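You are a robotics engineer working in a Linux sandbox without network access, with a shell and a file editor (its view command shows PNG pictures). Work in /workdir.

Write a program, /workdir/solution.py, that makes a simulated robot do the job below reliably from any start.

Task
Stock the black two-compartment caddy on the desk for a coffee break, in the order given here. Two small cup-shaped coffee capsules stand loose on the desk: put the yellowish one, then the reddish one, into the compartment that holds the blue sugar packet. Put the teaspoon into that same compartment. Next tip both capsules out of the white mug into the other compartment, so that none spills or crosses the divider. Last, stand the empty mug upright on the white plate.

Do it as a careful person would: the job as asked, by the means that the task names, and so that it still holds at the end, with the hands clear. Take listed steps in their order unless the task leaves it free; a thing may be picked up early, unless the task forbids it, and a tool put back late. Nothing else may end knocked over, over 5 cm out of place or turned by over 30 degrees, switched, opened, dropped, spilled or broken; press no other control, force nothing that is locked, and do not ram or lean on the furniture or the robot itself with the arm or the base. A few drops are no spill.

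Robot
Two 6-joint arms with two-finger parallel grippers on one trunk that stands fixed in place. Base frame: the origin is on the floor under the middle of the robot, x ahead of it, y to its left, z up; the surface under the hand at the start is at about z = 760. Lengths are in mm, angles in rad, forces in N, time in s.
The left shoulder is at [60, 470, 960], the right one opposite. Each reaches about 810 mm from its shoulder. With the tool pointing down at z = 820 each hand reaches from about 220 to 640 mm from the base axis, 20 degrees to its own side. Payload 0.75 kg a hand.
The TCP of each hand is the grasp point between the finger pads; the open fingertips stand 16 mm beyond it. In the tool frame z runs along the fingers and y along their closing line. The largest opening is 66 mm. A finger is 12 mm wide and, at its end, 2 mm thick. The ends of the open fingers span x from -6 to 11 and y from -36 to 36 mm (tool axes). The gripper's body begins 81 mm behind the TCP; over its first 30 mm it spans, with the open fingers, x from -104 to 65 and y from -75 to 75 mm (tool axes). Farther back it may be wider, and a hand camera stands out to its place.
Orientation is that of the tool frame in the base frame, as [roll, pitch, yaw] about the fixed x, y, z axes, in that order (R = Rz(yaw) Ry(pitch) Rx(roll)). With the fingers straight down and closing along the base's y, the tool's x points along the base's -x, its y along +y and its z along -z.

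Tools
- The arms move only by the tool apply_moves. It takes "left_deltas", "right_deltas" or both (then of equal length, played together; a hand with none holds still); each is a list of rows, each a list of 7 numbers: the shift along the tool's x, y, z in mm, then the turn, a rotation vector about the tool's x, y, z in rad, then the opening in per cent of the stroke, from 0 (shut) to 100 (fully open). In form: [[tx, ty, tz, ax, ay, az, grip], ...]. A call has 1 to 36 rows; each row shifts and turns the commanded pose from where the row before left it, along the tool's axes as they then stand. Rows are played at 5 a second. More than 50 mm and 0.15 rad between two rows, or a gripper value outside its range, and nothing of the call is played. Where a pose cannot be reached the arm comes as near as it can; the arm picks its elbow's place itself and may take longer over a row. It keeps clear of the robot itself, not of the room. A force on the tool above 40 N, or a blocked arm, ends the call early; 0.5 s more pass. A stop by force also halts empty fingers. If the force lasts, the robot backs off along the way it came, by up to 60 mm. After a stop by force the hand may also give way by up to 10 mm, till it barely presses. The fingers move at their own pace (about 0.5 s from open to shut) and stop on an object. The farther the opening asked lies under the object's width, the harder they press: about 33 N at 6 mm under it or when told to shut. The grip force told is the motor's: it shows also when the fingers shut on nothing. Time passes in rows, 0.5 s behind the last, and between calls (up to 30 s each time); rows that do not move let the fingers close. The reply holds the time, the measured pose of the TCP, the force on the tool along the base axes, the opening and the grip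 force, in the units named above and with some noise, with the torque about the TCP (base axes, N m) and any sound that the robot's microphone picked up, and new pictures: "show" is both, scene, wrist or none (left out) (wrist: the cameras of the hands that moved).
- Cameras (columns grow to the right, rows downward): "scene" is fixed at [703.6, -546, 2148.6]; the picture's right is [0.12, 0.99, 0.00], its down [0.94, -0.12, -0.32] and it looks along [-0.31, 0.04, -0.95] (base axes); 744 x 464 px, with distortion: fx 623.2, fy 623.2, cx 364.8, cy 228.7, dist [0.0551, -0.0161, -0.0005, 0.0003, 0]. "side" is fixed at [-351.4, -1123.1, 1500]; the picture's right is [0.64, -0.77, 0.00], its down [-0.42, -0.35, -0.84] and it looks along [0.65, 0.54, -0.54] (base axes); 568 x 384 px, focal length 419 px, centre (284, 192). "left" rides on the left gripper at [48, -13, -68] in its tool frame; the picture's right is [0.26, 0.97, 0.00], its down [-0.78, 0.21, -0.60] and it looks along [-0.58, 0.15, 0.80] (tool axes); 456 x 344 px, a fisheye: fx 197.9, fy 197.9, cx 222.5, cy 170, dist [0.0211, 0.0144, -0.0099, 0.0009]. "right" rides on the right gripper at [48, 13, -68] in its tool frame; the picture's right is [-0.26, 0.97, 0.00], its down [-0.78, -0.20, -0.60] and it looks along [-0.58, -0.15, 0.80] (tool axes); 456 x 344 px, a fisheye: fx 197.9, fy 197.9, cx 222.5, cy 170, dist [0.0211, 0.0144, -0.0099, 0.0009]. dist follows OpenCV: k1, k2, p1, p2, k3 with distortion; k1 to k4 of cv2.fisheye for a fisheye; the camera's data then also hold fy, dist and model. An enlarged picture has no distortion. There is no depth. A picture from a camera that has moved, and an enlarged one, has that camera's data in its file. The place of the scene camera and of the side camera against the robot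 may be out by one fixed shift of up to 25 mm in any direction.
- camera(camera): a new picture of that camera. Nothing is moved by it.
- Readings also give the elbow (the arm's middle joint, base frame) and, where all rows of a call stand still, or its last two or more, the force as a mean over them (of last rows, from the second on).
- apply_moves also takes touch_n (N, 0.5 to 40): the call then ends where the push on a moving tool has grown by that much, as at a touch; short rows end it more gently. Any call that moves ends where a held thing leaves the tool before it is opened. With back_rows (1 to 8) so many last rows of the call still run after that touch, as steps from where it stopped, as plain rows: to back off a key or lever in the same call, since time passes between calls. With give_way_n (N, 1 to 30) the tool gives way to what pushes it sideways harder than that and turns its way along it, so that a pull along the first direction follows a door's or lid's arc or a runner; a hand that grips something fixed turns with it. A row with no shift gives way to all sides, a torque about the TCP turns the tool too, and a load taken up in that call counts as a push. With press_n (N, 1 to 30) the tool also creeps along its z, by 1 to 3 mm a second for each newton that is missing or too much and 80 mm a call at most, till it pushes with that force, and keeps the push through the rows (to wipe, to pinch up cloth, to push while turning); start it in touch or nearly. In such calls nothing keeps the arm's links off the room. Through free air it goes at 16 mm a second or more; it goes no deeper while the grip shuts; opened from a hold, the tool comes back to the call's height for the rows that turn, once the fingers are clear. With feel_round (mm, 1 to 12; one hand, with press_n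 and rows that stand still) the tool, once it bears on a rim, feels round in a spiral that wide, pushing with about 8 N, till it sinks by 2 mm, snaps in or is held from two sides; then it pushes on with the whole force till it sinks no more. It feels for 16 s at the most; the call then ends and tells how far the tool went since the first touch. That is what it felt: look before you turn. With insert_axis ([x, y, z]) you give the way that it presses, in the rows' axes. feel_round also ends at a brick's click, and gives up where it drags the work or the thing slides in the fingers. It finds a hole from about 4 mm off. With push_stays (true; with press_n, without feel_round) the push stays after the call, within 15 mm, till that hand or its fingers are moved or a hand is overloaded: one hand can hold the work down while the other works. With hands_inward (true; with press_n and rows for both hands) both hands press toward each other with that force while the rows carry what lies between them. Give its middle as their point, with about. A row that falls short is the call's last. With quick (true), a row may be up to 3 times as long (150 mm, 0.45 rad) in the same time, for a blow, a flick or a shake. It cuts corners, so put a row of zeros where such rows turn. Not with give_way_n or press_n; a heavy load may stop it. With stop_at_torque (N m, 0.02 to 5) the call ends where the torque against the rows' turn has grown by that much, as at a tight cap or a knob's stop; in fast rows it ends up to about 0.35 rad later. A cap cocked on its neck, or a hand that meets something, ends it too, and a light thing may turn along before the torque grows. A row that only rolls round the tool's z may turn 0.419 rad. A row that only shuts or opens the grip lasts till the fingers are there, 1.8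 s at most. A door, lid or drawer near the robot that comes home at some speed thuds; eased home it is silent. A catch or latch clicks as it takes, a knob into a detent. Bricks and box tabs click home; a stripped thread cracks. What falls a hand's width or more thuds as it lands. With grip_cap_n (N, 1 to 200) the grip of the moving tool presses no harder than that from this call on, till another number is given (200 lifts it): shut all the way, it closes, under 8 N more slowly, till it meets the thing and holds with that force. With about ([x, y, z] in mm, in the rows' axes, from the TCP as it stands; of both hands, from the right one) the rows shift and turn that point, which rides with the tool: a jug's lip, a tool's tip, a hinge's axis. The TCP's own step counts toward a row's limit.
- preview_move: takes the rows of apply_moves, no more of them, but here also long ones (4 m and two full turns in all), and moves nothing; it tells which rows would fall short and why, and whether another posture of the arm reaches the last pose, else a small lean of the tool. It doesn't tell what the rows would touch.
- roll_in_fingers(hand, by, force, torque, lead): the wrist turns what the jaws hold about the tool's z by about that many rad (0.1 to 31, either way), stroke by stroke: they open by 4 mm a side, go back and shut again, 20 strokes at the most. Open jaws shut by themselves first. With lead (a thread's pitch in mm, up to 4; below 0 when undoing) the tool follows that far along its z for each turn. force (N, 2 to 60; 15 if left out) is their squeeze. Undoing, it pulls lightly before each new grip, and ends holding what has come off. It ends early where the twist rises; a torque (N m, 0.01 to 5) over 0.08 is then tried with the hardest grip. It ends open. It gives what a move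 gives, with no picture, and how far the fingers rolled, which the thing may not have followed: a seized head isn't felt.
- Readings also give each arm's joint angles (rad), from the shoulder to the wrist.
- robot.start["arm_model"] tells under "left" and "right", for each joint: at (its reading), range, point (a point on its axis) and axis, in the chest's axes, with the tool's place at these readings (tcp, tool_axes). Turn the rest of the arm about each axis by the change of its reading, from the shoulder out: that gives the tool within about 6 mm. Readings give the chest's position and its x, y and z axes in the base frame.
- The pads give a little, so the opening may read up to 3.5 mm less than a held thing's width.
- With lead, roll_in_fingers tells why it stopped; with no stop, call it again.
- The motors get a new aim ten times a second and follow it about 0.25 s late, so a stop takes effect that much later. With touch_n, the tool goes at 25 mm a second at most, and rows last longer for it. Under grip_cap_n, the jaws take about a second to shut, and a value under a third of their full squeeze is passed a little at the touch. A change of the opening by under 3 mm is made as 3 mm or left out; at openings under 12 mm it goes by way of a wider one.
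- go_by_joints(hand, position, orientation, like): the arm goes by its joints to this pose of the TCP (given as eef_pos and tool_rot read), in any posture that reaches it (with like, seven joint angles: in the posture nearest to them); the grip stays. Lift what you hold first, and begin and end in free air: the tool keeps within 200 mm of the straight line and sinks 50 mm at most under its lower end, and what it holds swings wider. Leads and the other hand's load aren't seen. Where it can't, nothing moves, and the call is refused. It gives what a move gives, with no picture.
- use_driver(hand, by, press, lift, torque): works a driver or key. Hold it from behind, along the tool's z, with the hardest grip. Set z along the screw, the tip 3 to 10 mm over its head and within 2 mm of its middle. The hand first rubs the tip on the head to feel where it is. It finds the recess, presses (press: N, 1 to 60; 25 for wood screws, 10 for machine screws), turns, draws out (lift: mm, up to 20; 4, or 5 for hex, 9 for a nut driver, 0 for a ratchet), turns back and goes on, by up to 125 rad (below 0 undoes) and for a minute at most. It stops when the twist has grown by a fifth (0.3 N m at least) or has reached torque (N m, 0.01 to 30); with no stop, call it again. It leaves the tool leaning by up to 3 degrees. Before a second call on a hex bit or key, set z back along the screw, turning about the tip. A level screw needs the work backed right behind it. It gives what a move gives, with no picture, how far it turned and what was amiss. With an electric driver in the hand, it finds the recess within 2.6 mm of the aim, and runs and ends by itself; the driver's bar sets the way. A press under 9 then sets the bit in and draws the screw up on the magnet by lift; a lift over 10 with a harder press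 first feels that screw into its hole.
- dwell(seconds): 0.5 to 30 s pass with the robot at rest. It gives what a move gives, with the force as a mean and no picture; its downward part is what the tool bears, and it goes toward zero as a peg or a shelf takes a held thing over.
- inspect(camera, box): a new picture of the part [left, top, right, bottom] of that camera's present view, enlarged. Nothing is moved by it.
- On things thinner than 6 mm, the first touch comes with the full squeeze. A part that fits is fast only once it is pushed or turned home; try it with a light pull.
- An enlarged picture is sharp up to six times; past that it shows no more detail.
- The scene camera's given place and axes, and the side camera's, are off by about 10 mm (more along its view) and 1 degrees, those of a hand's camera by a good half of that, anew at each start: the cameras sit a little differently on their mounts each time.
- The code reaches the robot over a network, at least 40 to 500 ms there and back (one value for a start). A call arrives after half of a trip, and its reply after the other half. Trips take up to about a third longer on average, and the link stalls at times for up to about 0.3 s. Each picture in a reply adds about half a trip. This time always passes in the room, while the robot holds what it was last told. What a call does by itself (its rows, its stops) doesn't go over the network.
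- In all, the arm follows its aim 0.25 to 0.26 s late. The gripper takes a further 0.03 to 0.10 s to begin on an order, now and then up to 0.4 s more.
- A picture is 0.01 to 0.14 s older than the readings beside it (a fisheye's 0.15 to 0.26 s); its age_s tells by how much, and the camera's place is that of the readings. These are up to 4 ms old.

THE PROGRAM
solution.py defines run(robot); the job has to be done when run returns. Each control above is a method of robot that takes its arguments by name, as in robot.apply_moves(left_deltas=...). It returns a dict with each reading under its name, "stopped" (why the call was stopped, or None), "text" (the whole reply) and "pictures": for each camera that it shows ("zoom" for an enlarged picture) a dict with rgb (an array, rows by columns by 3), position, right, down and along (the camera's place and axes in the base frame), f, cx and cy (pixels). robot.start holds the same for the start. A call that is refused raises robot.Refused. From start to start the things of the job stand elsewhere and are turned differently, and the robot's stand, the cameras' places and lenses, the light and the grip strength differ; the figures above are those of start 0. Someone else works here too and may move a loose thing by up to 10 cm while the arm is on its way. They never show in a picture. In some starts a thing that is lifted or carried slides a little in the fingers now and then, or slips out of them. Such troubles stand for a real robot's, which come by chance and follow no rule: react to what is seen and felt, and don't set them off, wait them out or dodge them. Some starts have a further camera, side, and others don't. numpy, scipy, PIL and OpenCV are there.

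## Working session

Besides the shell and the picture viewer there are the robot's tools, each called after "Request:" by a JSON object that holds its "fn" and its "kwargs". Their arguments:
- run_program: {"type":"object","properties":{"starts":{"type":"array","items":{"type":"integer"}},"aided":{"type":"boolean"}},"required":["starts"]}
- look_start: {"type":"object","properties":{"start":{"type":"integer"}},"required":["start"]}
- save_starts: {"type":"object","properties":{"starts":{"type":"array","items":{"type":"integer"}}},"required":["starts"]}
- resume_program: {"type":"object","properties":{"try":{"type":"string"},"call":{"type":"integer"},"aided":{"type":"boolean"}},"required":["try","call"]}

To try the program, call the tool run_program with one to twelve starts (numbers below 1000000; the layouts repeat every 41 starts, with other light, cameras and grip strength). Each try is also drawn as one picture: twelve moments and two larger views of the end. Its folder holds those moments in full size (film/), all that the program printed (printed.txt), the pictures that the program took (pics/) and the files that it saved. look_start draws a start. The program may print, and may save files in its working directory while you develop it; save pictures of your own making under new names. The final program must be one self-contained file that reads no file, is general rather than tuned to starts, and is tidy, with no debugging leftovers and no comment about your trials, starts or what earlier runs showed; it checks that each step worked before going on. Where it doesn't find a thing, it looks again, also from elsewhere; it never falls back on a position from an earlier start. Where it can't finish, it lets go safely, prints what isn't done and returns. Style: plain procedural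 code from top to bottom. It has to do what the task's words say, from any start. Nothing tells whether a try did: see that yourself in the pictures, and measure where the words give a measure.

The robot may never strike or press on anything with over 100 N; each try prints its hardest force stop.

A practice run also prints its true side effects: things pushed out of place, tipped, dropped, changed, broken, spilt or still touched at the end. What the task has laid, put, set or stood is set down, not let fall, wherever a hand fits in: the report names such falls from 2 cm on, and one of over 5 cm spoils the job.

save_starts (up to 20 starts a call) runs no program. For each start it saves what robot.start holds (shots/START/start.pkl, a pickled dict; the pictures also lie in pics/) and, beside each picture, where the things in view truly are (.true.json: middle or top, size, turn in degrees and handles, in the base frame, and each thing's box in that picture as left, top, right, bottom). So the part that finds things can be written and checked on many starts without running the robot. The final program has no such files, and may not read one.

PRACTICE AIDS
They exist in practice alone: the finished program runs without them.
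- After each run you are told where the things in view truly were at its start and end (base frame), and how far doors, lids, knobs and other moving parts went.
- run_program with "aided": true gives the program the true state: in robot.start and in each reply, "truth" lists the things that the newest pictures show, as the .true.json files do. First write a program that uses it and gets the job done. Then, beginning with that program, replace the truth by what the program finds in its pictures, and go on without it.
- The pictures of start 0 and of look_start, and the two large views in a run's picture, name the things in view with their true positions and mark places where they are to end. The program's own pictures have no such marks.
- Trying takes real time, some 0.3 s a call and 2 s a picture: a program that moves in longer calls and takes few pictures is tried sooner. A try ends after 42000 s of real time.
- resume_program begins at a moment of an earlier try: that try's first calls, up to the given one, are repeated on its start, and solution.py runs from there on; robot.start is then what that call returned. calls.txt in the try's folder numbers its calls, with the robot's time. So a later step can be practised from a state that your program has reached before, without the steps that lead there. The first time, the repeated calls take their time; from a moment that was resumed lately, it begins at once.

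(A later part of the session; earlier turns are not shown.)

View /workdir/pics/m1.png

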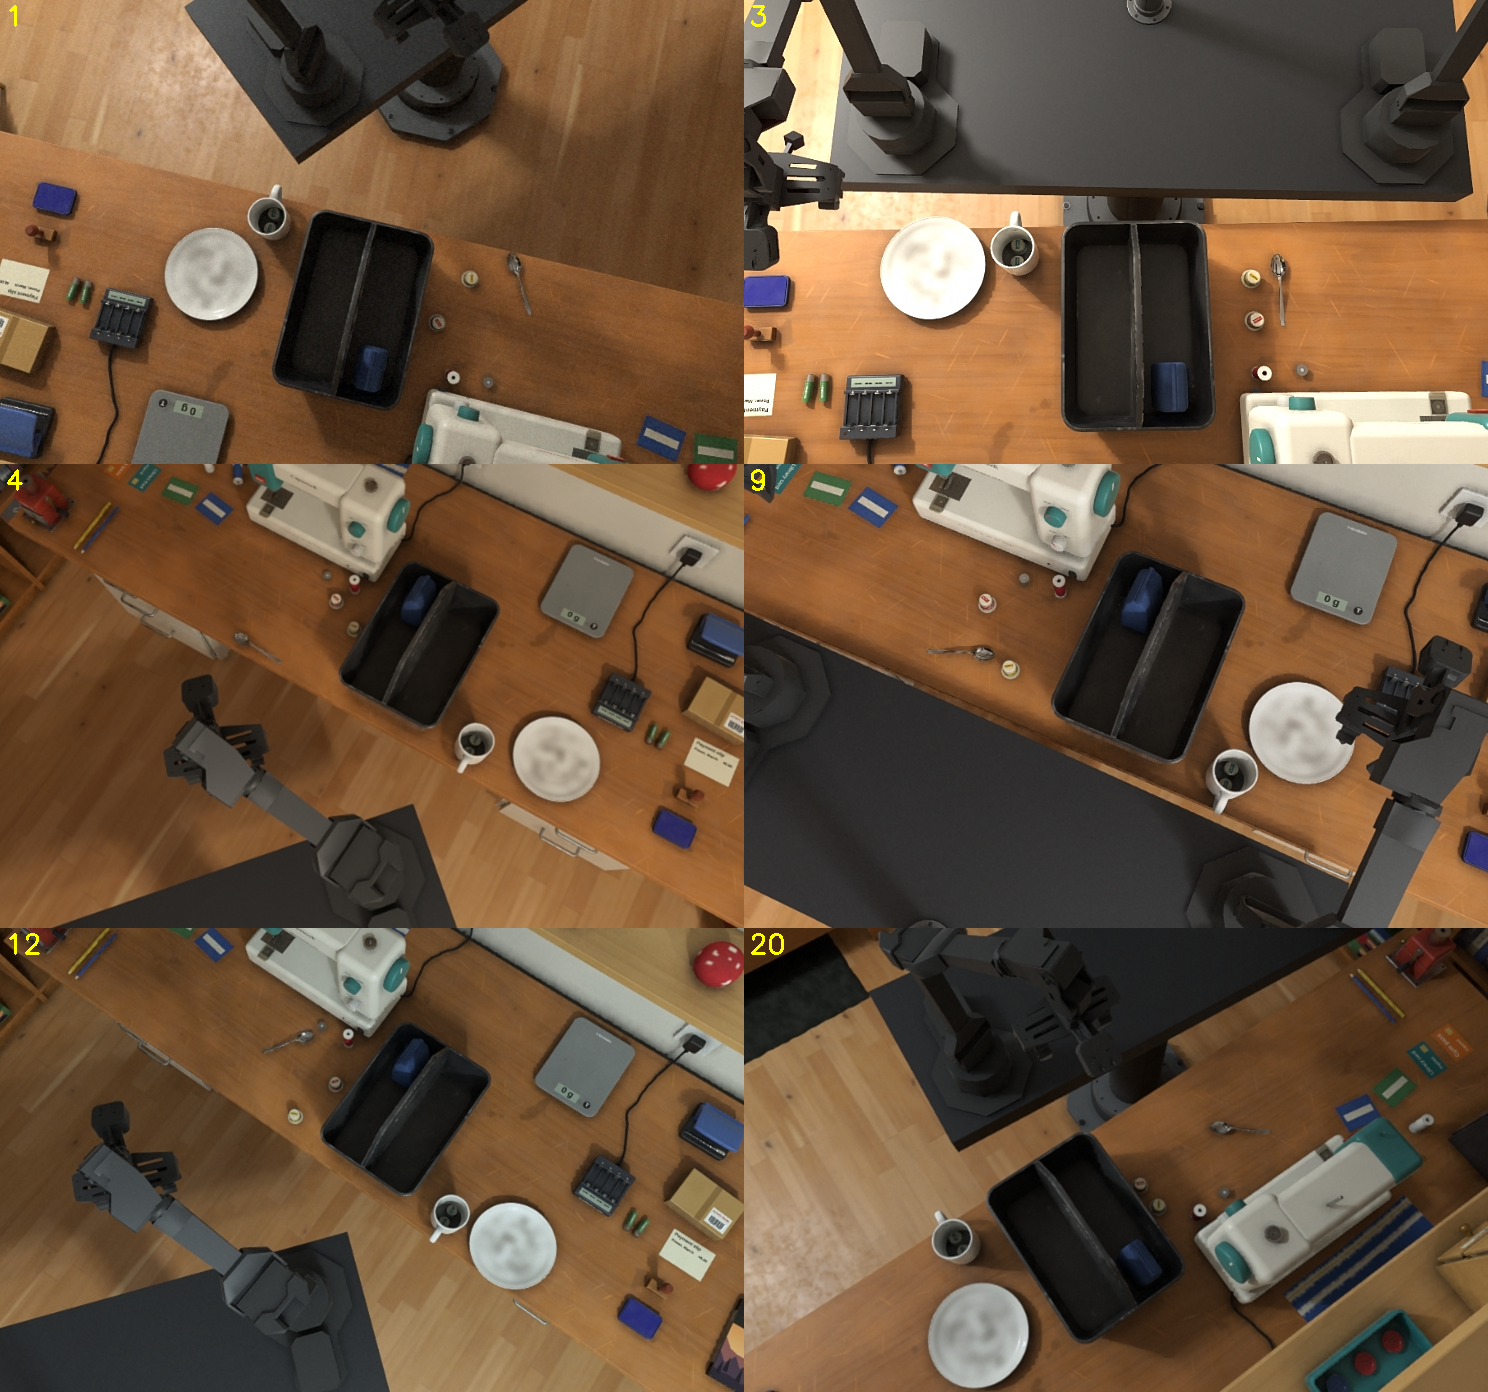

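View /workdir/pics/m2.png

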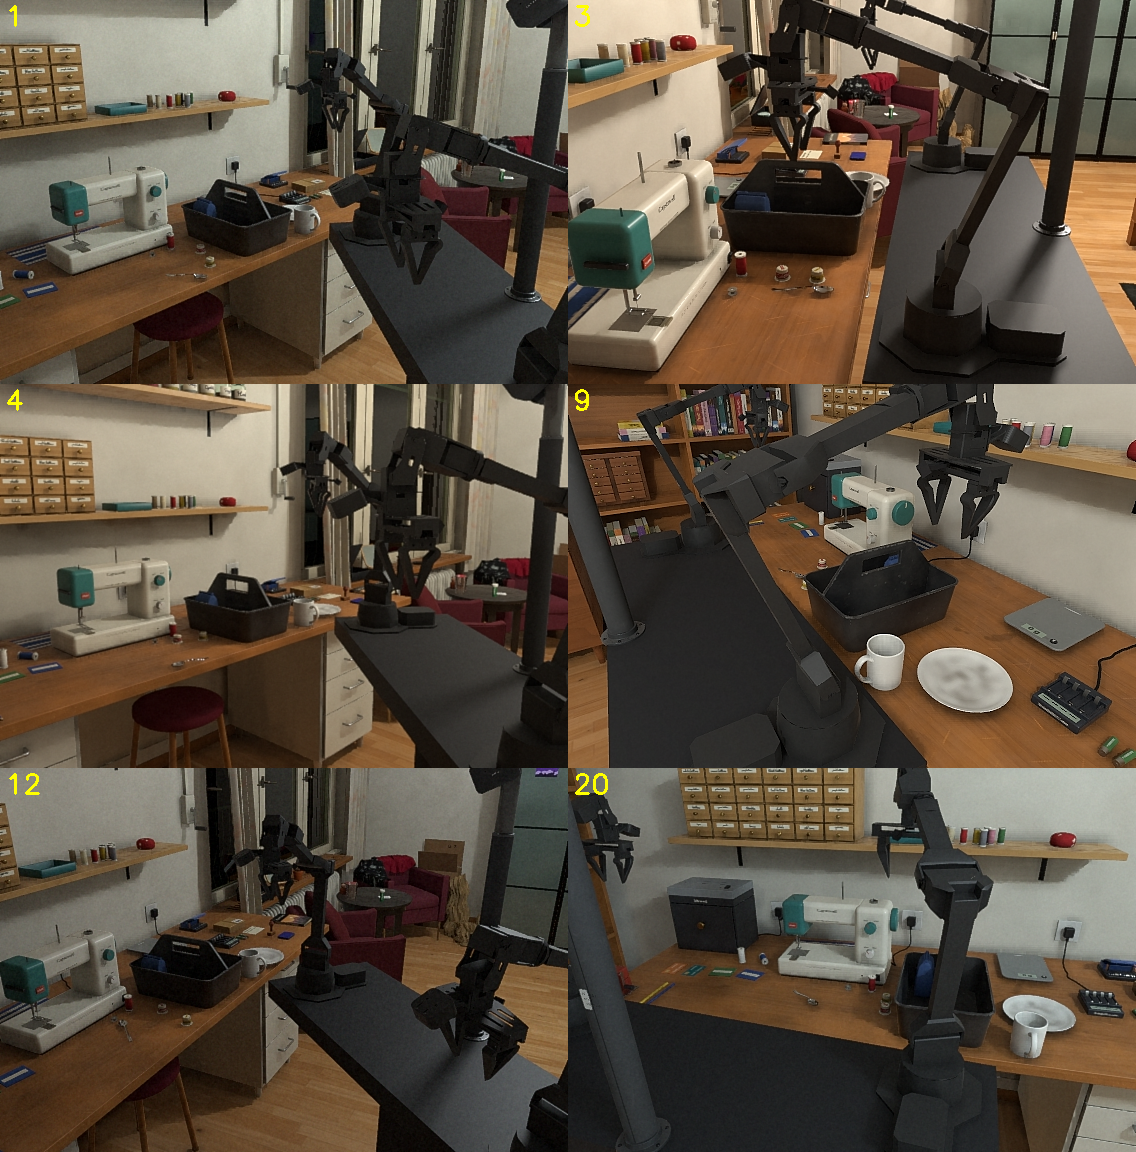

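```bash
cd /workdir; cat > solution.py <<'E'
import numpy as np, pickle, time
from scipy.spatial.transform import Rotation as Rot
def proj(p,X):
    d=np.array(X,float)-p['position']
    return np.array([p['cx']+p['f']*d@p['right']/(d@p['along']), p['cy']+p['f']*d@p['down']/(d@p['along'])])
def run(robot):
    s=robot.start
    print(type(s.get('truth')), s.get('truth'))
    log=[]
    def zoom(cam,X,h):
        u=proj(s['pictures'][cam],X)
        r=robot.inspect(camera=cam,box=[int(u[0]-h*1.5),int(u[1]-h),int(u[0]+h*1.5),int(u[1]+h)])
        print(r['text']); print({k:(v if k!='rgb' else v.shape) for k,v in r['pictures']['zoom'].items()}); print(r.keys())
        log.append(r)
    zoom('side',[253,-358,807],36)
    zoom('side',[407,-135,850],70)
    zoom('side',np.array(s['right_eef_pos'])+[0,0,70],70)
    zoom('scene',[253,-358,807],40)
    zoom('scene',[300,170,770],40)
    zoom('scene',[430,170,770],40)
    r=robot.apply_moves(right_deltas=[[0,0,0,0,0,0,100]]*2); print(r['text'])
    r=robot.apply_moves(right_deltas=[[0,0,20,0,0,0,100]]*5); print(r['text'])
    for i in range(3):
        r=robot.apply_moves(right_deltas=[[0,0,0,0,0,0,100]]*2); print(r['time'],r['right_eef_pos'],r['right_tool_rot'])
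    for i in range(3):
        r=robot.apply_moves(right_deltas=[[0,10,0,0,0,0,100]]*2); print(r['time'],r['right_eef_pos'],r['right_tool_rot'])
    for i in range(5):
        r=robot.apply_moves(right_deltas=[[0,-2,0,0,0,0,100]]); print(r['time'],r['right_eef_pos'],r['right_tool_rot'])
    for i in range(5):
        r=robot.apply_moves(right_deltas=[[0,0,-2,0,0,0,100]]); print(r['time'],r['right_eef_pos'],r['right_tool_rot'])
    r=robot.preview_move(right_deltas=[[0,0,100,0,0,0,100],[-900,0,0,0,0,0,100]]); print(r)
    r=robot.apply_moves(right_deltas=[[0,0,0,0,0,0,100]]*2,show='wrist'); print(r['text']); log.append(r); print(r.get('truth'))
    r=robot.inspect(camera='right',box=[100,70,380,280]); log.append(r); print({k:(v if k!='rgb' else v.shape) for k,v in r['pictures']['zoom'].items()})
    r=robot.apply_moves(right_deltas=[[0,0,0,0,0,0,0]]*2,show='wrist'); print(r['text']); log.append(r)
    r=robot.inspect(camera='right',box=[170,70,310,175]); log.append(r); print({k:(v if k!='rgb' else v.shape) for k,v in r['pictures']['zoom'].items()})
E
```

```text
(no output)
```

Request:
{"fn": "run_program", "kwargs": {"starts": [9], "aided": true}}

```text
start 9: the program ran to its end; ended at 26 s after 29 calls; force stops 0; side effects: none; picture: runs/004_start9/film.png
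truly, at the start (base frame, mm): coffee capsule middle [298.0, 114.0, 773.0], turned 124.0 degrees; caddy top [406.0, -77.0, 764.0], turned -179.0 degrees; coffee capsule middle [407.0, 222.0, 773.0], turned 74.0 degrees; teaspoon middle [289.0, 220.0, 767.0], turned -71.0 degrees; coffee mug middle [253.0, -358.0, 807.0], turned -179.0 degrees; caddy top [408.0, -194.0, 764.0], turned -179.0 degrees; coffee capsule middle [288.0, -357.0, 780.0], turned -179.0 degrees; coffee capsule middle [254.0, -358.0, 780.0], turned -179.0 degrees; used plate middle [412.0, -455.0, 770.0], turned -179.0 degrees; sewing start key middle [548.0, 387.0, 950.0], slid to -0.0 (shut 0.0, open 3.0); presser foot lever middle [591.0, 435.0, 965.0], turned to 0.1 degrees (shut 0.0, open 50.0); bobbin cover middle [537.0, 387.0, 830.0], slid to 0.0 (shut 0.0, open 28.0); wound bobbin middle [548.0, 387.0, 822.0], turned -179.0 degrees; presser foot middle [588.0, 388.0, 848.0], slid to -0.0 (shut 0.0, open 6.0)
truly, at the end (base frame, mm): coffee capsule middle [298.0, 114.0, 773.0], turned 124.0 degrees; caddy top [406.0, -77.0, 764.0], turned -179.0 degrees; coffee capsule middle [407.0, 222.0, 773.0], turned 74.0 degrees; teaspoon middle [289.0, 220.0, 767.0], turned -71.0 degrees; coffee mug middle [253.0, -358.0, 807.0], turned -179.0 degrees; caddy top [408.0, -194.0, 764.0], turned -179.0 degrees; coffee capsule middle [288.0, -357.0, 780.0], turned -179.0 degrees; coffee capsule middle [254.0, -358.0, 780.0], turned -179.0 degrees; used plate middle [412.0, -455.0, 770.0], turned -179.0 degrees; sewing start key middle [548.0, 387.0, 950.0], slid to -0.0 (shut 0.0, open 3.0); presser foot lever middle [591.0, 435.0, 965.0], turned to 0.1 degrees (shut 0.0, open 50.0); carry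 caddy middle [407.0, -135.0, 865.0], turned -179.0 degrees; bobbin cover middle [537.0, 387.0, 830.0], slid to 0.0 (shut 0.0, open 28.0); charger contact 1 middle [579.0, -579.0, 790.0], slid to -0.0 (shut 0.0, open 4.0); wound bobbin middle [548.0, 387.0, 822.0], turned -179.0 degrees; presser foot middle [588.0, 388.0, 848.0], slid to -0.0 (shut 0.0, open 6.0)
truly, parts that move: sewing start key slides from 0 (shut) to 3 (open) mm: -0 at the start, -0 to -0 on the way, -0 at the end; presser foot lever turns from 0 (shut) to 50 (open) degrees: 0.1 at the start, 0.1 to 0.1 on the way, 0.1 at the end; bobbin cover slides from 0 (shut) to 28 (open) mm: 0 at the start, 0 to 0 on the way, 0 at the end; presser foot slides from 0 (shut) to 6 (open) mm: -0 at the start, -0 to -0 on the way, -0 at the end; charger contact 1 slides from 0 (shut) to 4 (open) mm: -0 at the start, -0 to -0 on the way, -0 at the end; charger contact 2 slides from 0 (shut) to 4 (open) mm: -0 at the start, -0 to -0 on the way, -0 at the end; charger contact 3 slides from 0 (shut) to 4 (open) mm: -0 at the start, -0 to -0 on the way, -0 at the end
950.0], 'handles': [[546.0, 387.0, 950.0]], 'moves': 'slides', 'axis': [1.0, 0.02, 0.0], 'now': -0.0, 'shut_open': [0.0, 3.0]}, {'name': 'presser foot lever', 'centre': [591.0, 435.0, 965.0], 'handles': [[563.0, 435.0, 965.0]], 'moves': 'turns', 'axis': [0.02, -1.0, 0.0], 'pivot': [623.0, 436.0, 965.0], 'now': 0.1, 'shut_open': [0.0, 50.0]}, {'name': 'carry caddy', 'centre': [407.0, -135.0, 865.0], 'size': [360.0, 260.0, 210.0], 'yaw': -179.0, 'tilt': 0, 'foot_top_z': [760.0, 970.0], 'handles': [[407.0, -135.0, 958.0]]}, {'name': 'bobbin cover', 'centre': [537.0, 387.0, 830.0], 'handles': [[523.0, 387.0, 832.0]], 'moves': 'slides', 'axis': [-1.0, -0.02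, 0.0], 'now': 0.0, 'shut_open': [0.0, 28.0]}, {'name': 'charger contact 1', 'centre': [579.0, -579.0, 790.0], 'moves': 'slides', 'axis': [1.0, 0.02, 0.0], 'now': -0.0, 'shut_open': [0.0, 4.0]}, {'name': 'wound bobbin', 'centre': [548.0, 387.0, 822.0], 'size': [20.0, 20.0, 12.0], 'yaw': -179.0, 'tilt': 0, 'foot_top_z': [816.0, 828.0]}, {'name': 'presser foot', 'centre': [588.0, 388.0, 848.0], 'moves': 'slides', 'axis': [0.0, 0.0, 1.0], 'now': -0.0, 'shut_open': [0.0, 6.0]}]
{'position': array([ 251. , -408.1, 1132.1]), 'right': array([ 0.253 ,  0.9674, -0.009 ]), 'down': array([ 0.7836, -0.1994,  0.5884]), 'along': array([ 0.5674, -0.1559, -0.8085]), 'f': 235.7, 'cx': 186.8, 'cy': 217.2, 'age_s': 0.233, 'rgb': (456, 456, 3)}
time: 24.9
left_eef_pos: [299.8, 470.0, 1157.4]
left_tool_rot: [-3.14, -0.009, 3.14]
left_wrist_force: [0.8, -1.0, 1.5]
left_mean force: [0.87, -1.21, 0.74]
left_torque: [0.12, 0.01, 0.01]
left_finger_gap: 65.9
left_gripper_force: 0.1
left_joint angles: [-0.002, -0.337, 0.0, 1.588, 0.002, 1.901, -0.003]
left_elbow: [17.0, 470.1, 1262.9]
right_eef_pos: [297.3, -420.8, 1064.4]
right_tool_rot: [-3.137, -0.016, -3.138]
right_wrist_force: [-6.7, -1.0, -9.4]
right_mean force: [-7.12, -0.91, -9.95]
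right_torque: [-0.01, -0.39, -0.03]
right_finger_gap: 0.0
right_gripper_force: 19.2
right_joint angles: [0.206, -0.374, 0.0, 1.934, -0.002, 1.599, 0.202]
right_elbow: [7.2, -481.1, 1261.1]
right joints allow a turn about the tool's z of: [2.793, -3.142]
chest position: [0.0, 0.0, 960.2]
chest axes: [[1.0, 0.0, 0.0], [0.0, 1.0, 0.0], [0.0, 0.0, 1.0]]
{'position': array([ 251. , -408.5, 1132.3]), 'right': array([ 0.2544,  0.9671, -0.0078]), 'down': array([ 0.7848, -0.2018,  0.5859]), 'along': array([ 0.5651, -0.1551, -0.8103]), 'f': 562.5, 'cx': 166.1, 'cy': 386.0, 'age_s': 0.241, 'rgb': (456, 456, 3)}
```

```bash
cd /workdir; ls -R runs/004_start9; cut -c1-420 runs/004_start9/printed.txt | grep -v '^left_'; cat runs/004_start9/calls.txt | cut -c1-200
```

```text
runs/004_start9:
calls.txt
film
film.png
pics
printed.txt
solution.py

runs/004_start9/film:
00_0s.png
01_0s.png
02_5s.png
03_5s.png
04_11s.png
05_11s.png
06_17s.png
07_17s.png
08_22s.png
09_22s.png
10_26s.png
11_26s.png

runs/004_start9/pics:
000_left.json
000_left.png
000_right.json
000_right.png
000_scene.json
000_scene.png
000_side.json
000_side.png
001_zoom.json
001_zoom.png
002_zoom.json
002_zoom.png
003_zoom.json
003_zoom.png
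004_zoom.json
004_zoom.png
005_zoom.json
005_zoom.png
006_zoom.json
006_zoom.png
030_right.json
030_right.png
031_zoom.json
031_zoom.png
032_right.json
032_right.png
033_zoom.json
033_zoom.png
<class 'list'> [{'name': 'coffee capsule', 'centre': [298.0, 114.0, 773.0], 'size': [34.0, 32.0, 27.0], 'yaw': 124.0, 'tilt': 0, 'foot_top_z': [760.0, 787.0]}, {'name': 'caddy', 'top': [406.0, -77.0, 764.0], 'size': [316.0, 99.0], 'yaw': -179.0}, {'name': 'coffee capsule', 'centre': [407.0, 222.0, 773.0], 'size': [34.0, 32.0, 27.0], 'yaw': 74.0, 'tilt': 0, 'foot_top_z': [760.0, 787.0]}, {'name': 'teaspoon', 'centre':
5.26 times; it has an f, cx and cy of its own
{'position': array([-124.6, -867.6, 1362.9]), 'right': array([ 0.8647, -0.5023,  0.    ]), 'down': array([-0.2264, -0.3897, -0.8927]), 'along': array([ 0.4484,  0.7719, -0.4507]), 'f': 1983.9, 'cx': 115.7, 'cy': -323.4, 'age_s': 0.099, 'rgb': (384, 568, 3)}
dict_keys(['stopped', 'text', '5.26 times; it has an f, cx and cy of its own', 'truth', 'pictures'])
2.70 times; it has an f, cx and cy of its own
{'position': array([-124.6, -867.6, 1362.9]), 'right': array([ 0.8647, -0.5023,  0.    ]), 'down': array([-0.2264, -0.3897, -0.8927]), 'along': array([ 0.4484,  0.7719, -0.4507]), 'f': 1020.3, 'cx': 194.7, 'cy': 143.3, 'age_s': 0.102, 'rgb': (384, 568, 3)}
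dict_keys(['stopped', 'text', '2.70 times; it has an f, cx and cy of its own', 'truth', 'pictures'])
2.70 times; it has an f, cx and cy of its own
{'position': array([-124.6, -867.6, 1362.9]), 'right': array([ 0.8647, -0.5023,  0.    ]), 'down': array([-0.2264, -0.3897, -0.8927]), 'along': array([ 0.4484,  0.7719, -0.4507]), 'f': 1020.3, 'cx': -21.6, 'cy': 430.0, 'age_s': 0.092, 'rgb': (384, 568, 3)}
dict_keys(['stopped', 'text', '2.70 times; it has an f, cx and cy of its own', 'truth', 'pictures'])
5.78 times; it has an f, cx and cy of its own
{'position': array([   4.2, -213.6, 1954.9]), 'right': array([ 0.4155, -0.9096,  0.    ]), 'down': array([-0.8739, -0.3992, -0.2774]), 'along': array([ 0.2524,  0.1153, -0.9607]), 'f': 3603.6, 'cx': -360.1, 'cy': -261.1, 'age_s': 0.088, 'rgb': (462, 744, 3)}
dict_keys(['stopped', 'text', '5.78 times; it has an f, cx and cy of its own', 'truth', 'pictures'])
5.78 times; it has an f, cx and cy of its own
{'position': array([   4.2, -213.6, 1954.9]), 'right': array([ 0.4155, -0.9096,  0.    ]), 'down': array([-0.8739, -0.3992, -0.2774]), 'along': array([ 0.2524,  0.1153, -0.9607]), 'f': 3599.9, 'cx': 1021.3, 'cy': 471.2, 'age_s': 0.111, 'rgb': (462, 744, 3)}
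dict_keys(['stopped', 'text', '5.78 times; it has an f, cx and cy of its own', 'truth', 'pictures'])
5.79 times; it has an f, cx and cy of its own
{'position': array([   4.2, -213.6, 1954.9]), 'right': array([ 0.4155, -0.9096,  0.    ]), 'down': array([-0.8739, -0.3992, -0.2774]), 'along': array([ 0.2524,  0.1153, -0.9607]), 'f': 3607.3, 'cx': 855.5, 'cy': 783.2, 'age_s': 0.081, 'rgb': (462, 744, 3)}
dict_keys(['stopped', 'text', '5.79 times; it has an f, cx and cy of its own', 'truth', 'pictures'])
time: 3.3
right_eef_pos: [300.1, -470.2, 1157.3]
right_tool_rot: [-3.138, -0.01, -3.138]
right_wrist_force: [-1.5, -1.0, -1.5]
right_mean force: [-1.94, -1.3, -1.64]
right_torque: [0.1, 0.1, 0.05]
right_finger_gap: 65.9
right_gripper_force: 0.0
right_joint angles: [0.002, -0.337, 0.0, 1.588, -0.005, 1.901, -0.005]
right_elbow: [16.9, -469.9, 1262.9]
right joints allow a turn about the tool's z of: [2.967, -2.967]
chest position: [0.0, 0.0, 960.2]
chest axes: [[1.0, 0.0, 0.0], [0.0, 1.0, 0.0], [0.0, 0.0, 1.0]]
time: 5.0
right_eef_pos: [302.4, -470.1, 1055.1]
right_tool_rot: [-3.138, -0.021, -3.136]
right_wrist_force: [11.8, 1.1, 7.0]
right_torque: [-0.1, 0.27, -0.01]
right_finger_gap: 65.9
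right_gripper_force: 0.0
right_joint angles: [0.003, -0.372, 0.0, 1.963, -0.003, 1.571, -0.003]
right_elbow: [7.1, -469.9, 1260.9]
right joints allow a turn about the tool's z of: [2.967, -2.967]
chest position: [0.0, 0.0, 960.2]
chest axes: [[1.0, 0.0, 0.0], [0.0, 1.0, 0.0], [0.0, 0.0, 1.0]]
6.1 [302.3, -469.9, 1054.5] [-3.138, -0.021, -3.136]
7.3 [302.3, -469.9, 1054.5] [-3.138, -0.021, -3.136]
8.4 [302.3, -469.9, 1054.5] [-3.138, -0.021, -3.136]
9.6 [301.1, -451.3, 1054.9] [-3.136, -0.019, -3.136]
10.8 [299.1, -431.3, 1054.7] [-3.135, -0.019, -3.136]
11.9 [295.8, -412.4, 1055.3] [-3.133, -0.014, -3.136]
12.9 [296.2, -411.6, 1054.9] [-3.135, -0.012, -3.136]
13.8 [296.7, -413.9, 1055.1] [-3.135, -0.012, -3.136]
14.8 [297.1, -415.1, 1055.3] [-3.135, -0.012, -3.136]
15.8 [297.6, -417.8, 1055.1] [-3.135, -0.012, -3.136]
16.7 [297.9, -419.6, 1055.1] [-3.135, -0.012, -3.136]
17.6 [296.9, -420.2, 1055.2] [-3.133, -0.017, -3.138]
18.6 [297.3, -420.4, 1057.1] [-3.134, -0.016, -3.138]
19.6 [297.5, -420.4, 1059.4] [-3.134, -0.016, -3.138]
20.5 [297.7, -420.2, 1060.9] [-3.135, -0.014, -3.138]
21.5 [297.7, -420.5, 1064.1] [-3.135, -0.014, -3.138]
{'stopped': None, 'text': 'right hand would fall short: row 2 (row 2: the arm is stretched; short by 572.0 mm and 0.0 rad; no clear posture reaches the last pose from here)', 'right hand would fall short': 'row 2 (row 2: the arm is stretched; short by 572.0 mm and 0.0 rad; no clear posture reaches the last pose from here)', 'truth': [{'name': 'coffee capsule', 'centre': [298.0, 114.0, 773.0], 'size': [34.0, 32.0, 27.
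time: 22.9
right_eef_pos: [297.6, -420.5, 1064.2]
right_tool_rot: [-3.135, -0.014, -3.138]
right_wrist_force: [-6.2, -1.5, -9.8]
right_mean force: [-6.43, -1.14, -9.86]
right_torque: [-0.01, -0.31, -0.02]
right_finger_gap: 65.9
right_gripper_force: 0.2
right_joint angles: [0.209, -0.374, 0.0, 1.936, -0.003, 1.595, 0.204]
right_elbow: [7.2, -481.1, 1261.1]
right joints allow a turn about the tool's z of: [2.793, -3.142]
chest position: [0.0, 0.0, 960.2]
chest axes: [[1.0, 0.0, 0.0], [0.0, 1.0, 0.0], [0.0, 0.0, 1.0]]
[{'name': 'coffee capsule', 'centre': [298.0, 114.0, 773.0], 'size': [34.0, 32.0, 27.0], 'yaw': 124.0, 'tilt': 0, 'foot_top_z': [760.0, 787.0]}, {'name': 'caddy', 'top': [406.0, -77.0, 764.0], 'size': [316.0, 99.0], 'yaw': -179.0}, {'name': 'coffee capsule', 'centre': [407.0, 222.0, 773.0], 'size': [34.0, 32.0, 27.0], 'yaw': 74.0, 'tilt': 0, 'foot_top_z': [760.0, 787.0]}, {'name': 'teaspoon', 'centre': [289.0, 220.0,
{'position': array([ 251. , -408.1, 1132.1]), 'right': array([ 0.253 ,  0.9674, -0.009 ]), 'down': array([ 0.7836, -0.1994,  0.5884]), 'along': array([ 0.5674, -0.1559, -0.8085]), 'f': 235.7, 'cx': 186.8, 'cy': 217.2, 'age_s': 0.233, 'rgb': (456, 456, 3)}
time: 24.9
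right_eef_pos: [297.3, -420.8, 1064.4]
right_tool_rot: [-3.137, -0.016, -3.138]
right_wrist_force: [-6.7, -1.0, -9.4]
right_mean force: [-7.12, -0.91, -9.95]
right_torque: [-0.01, -0.39, -0.03]
right_finger_gap: 0.0
right_gripper_force: 19.2
right_joint angles: [0.206, -0.374, 0.0, 1.934, -0.002, 1.599, 0.202]
right_elbow: [7.2, -481.1, 1261.1]
right joints allow a turn about the tool's z of: [2.793, -3.142]
chest position: [0.0, 0.0, 960.2]
chest axes: [[1.0, 0.0, 0.0], [0.0, 1.0, 0.0], [0.0, 0.0, 1.0]]
{'position': array([ 251. , -408.5, 1132.3]), 'right': array([ 0.2544,  0.9671, -0.0078]), 'down': array([ 0.7848, -0.2018,  0.5859]), 'along': array([ 0.5651, -0.1551, -0.8103]), 'f': 562.5, 'cx': 166.1, 'cy': 386.0, 'age_s': 0.241, 'rgb': (456, 456, 3)}
1 0.1 s inspect
2 0.5 s inspect
3 0.9 s inspect
4 1.2 s inspect
5 1.6 s inspect
6 2.0 s inspect
7 3.3 s apply_moves
8 5.0 s apply_moves
9 6.1 s apply_moves
10 7.3 s apply_moves
11 8.4 s apply_moves
12 9.6 s apply_moves
13 10.8 s apply_moves
14 11.9 s apply_moves
15 12.9 s apply_moves
16 13.8 s apply_moves
17 14.8 s apply_moves
18 15.8 s apply_moves
19 16.7 s apply_moves
20 17.6 s apply_moves
21 18.6 s apply_moves
22 19.6 s apply_moves
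23 20.5 s apply_moves
24 21.5 s apply_moves
25 21.8 s preview_move
26 22.9 s apply_moves
27 23.2 s inspect
28 24.9 s apply_moves
29 25.3 s inspect
```

```bash
cd /workdir; cat > dev/tile.py <<'E'
import sys,cv2,numpy as np,os
out=sys.argv[1]; n=int(sys.argv[2]); sc=float(sys.argv[3]); fs=sys.argv[4:]
ims=[cv2.imread(f) for f in fs]
ims=[cv2.resize(i,None,fx=sc,fy=sc,interpolation=cv2.INTER_AREA if sc<1 else cv2.INTER_CUBIC) for i in ims]
g=float(os.environ.get('G',1))
H=max(i.shape[0] for i in ims);W=max(i.shape[1] for i in ims)
o=np.zeros((H*((len(ims)+n-1)//n),W*n,3),np.uint8)
for k,i in enumerate(ims):
    i=(255*(i/255.)**g).astype(np.uint8)
    cv2.putText(i,os.path.basename(fs[k])[:-4],(3,14),0,0.45,(0,255,255),1)
    o[k//n*H:k//n*H+i.shape[0],k%n*W:k%n*W+i.shape[1]]=i
cv2.imwrite(out,o)
E
P=runs/004_start9/pics; mkdir -p keep/004; cp $P/* keep/004/; G=0.7 python3 dev/tile.py pics/m1.png 2 1 $P/00[1-6]_zoom.png; G=0.8 python3 dev/tile.py pics/m2.png 2 1.3 $P/03*.png
```

```text
(no output)
```

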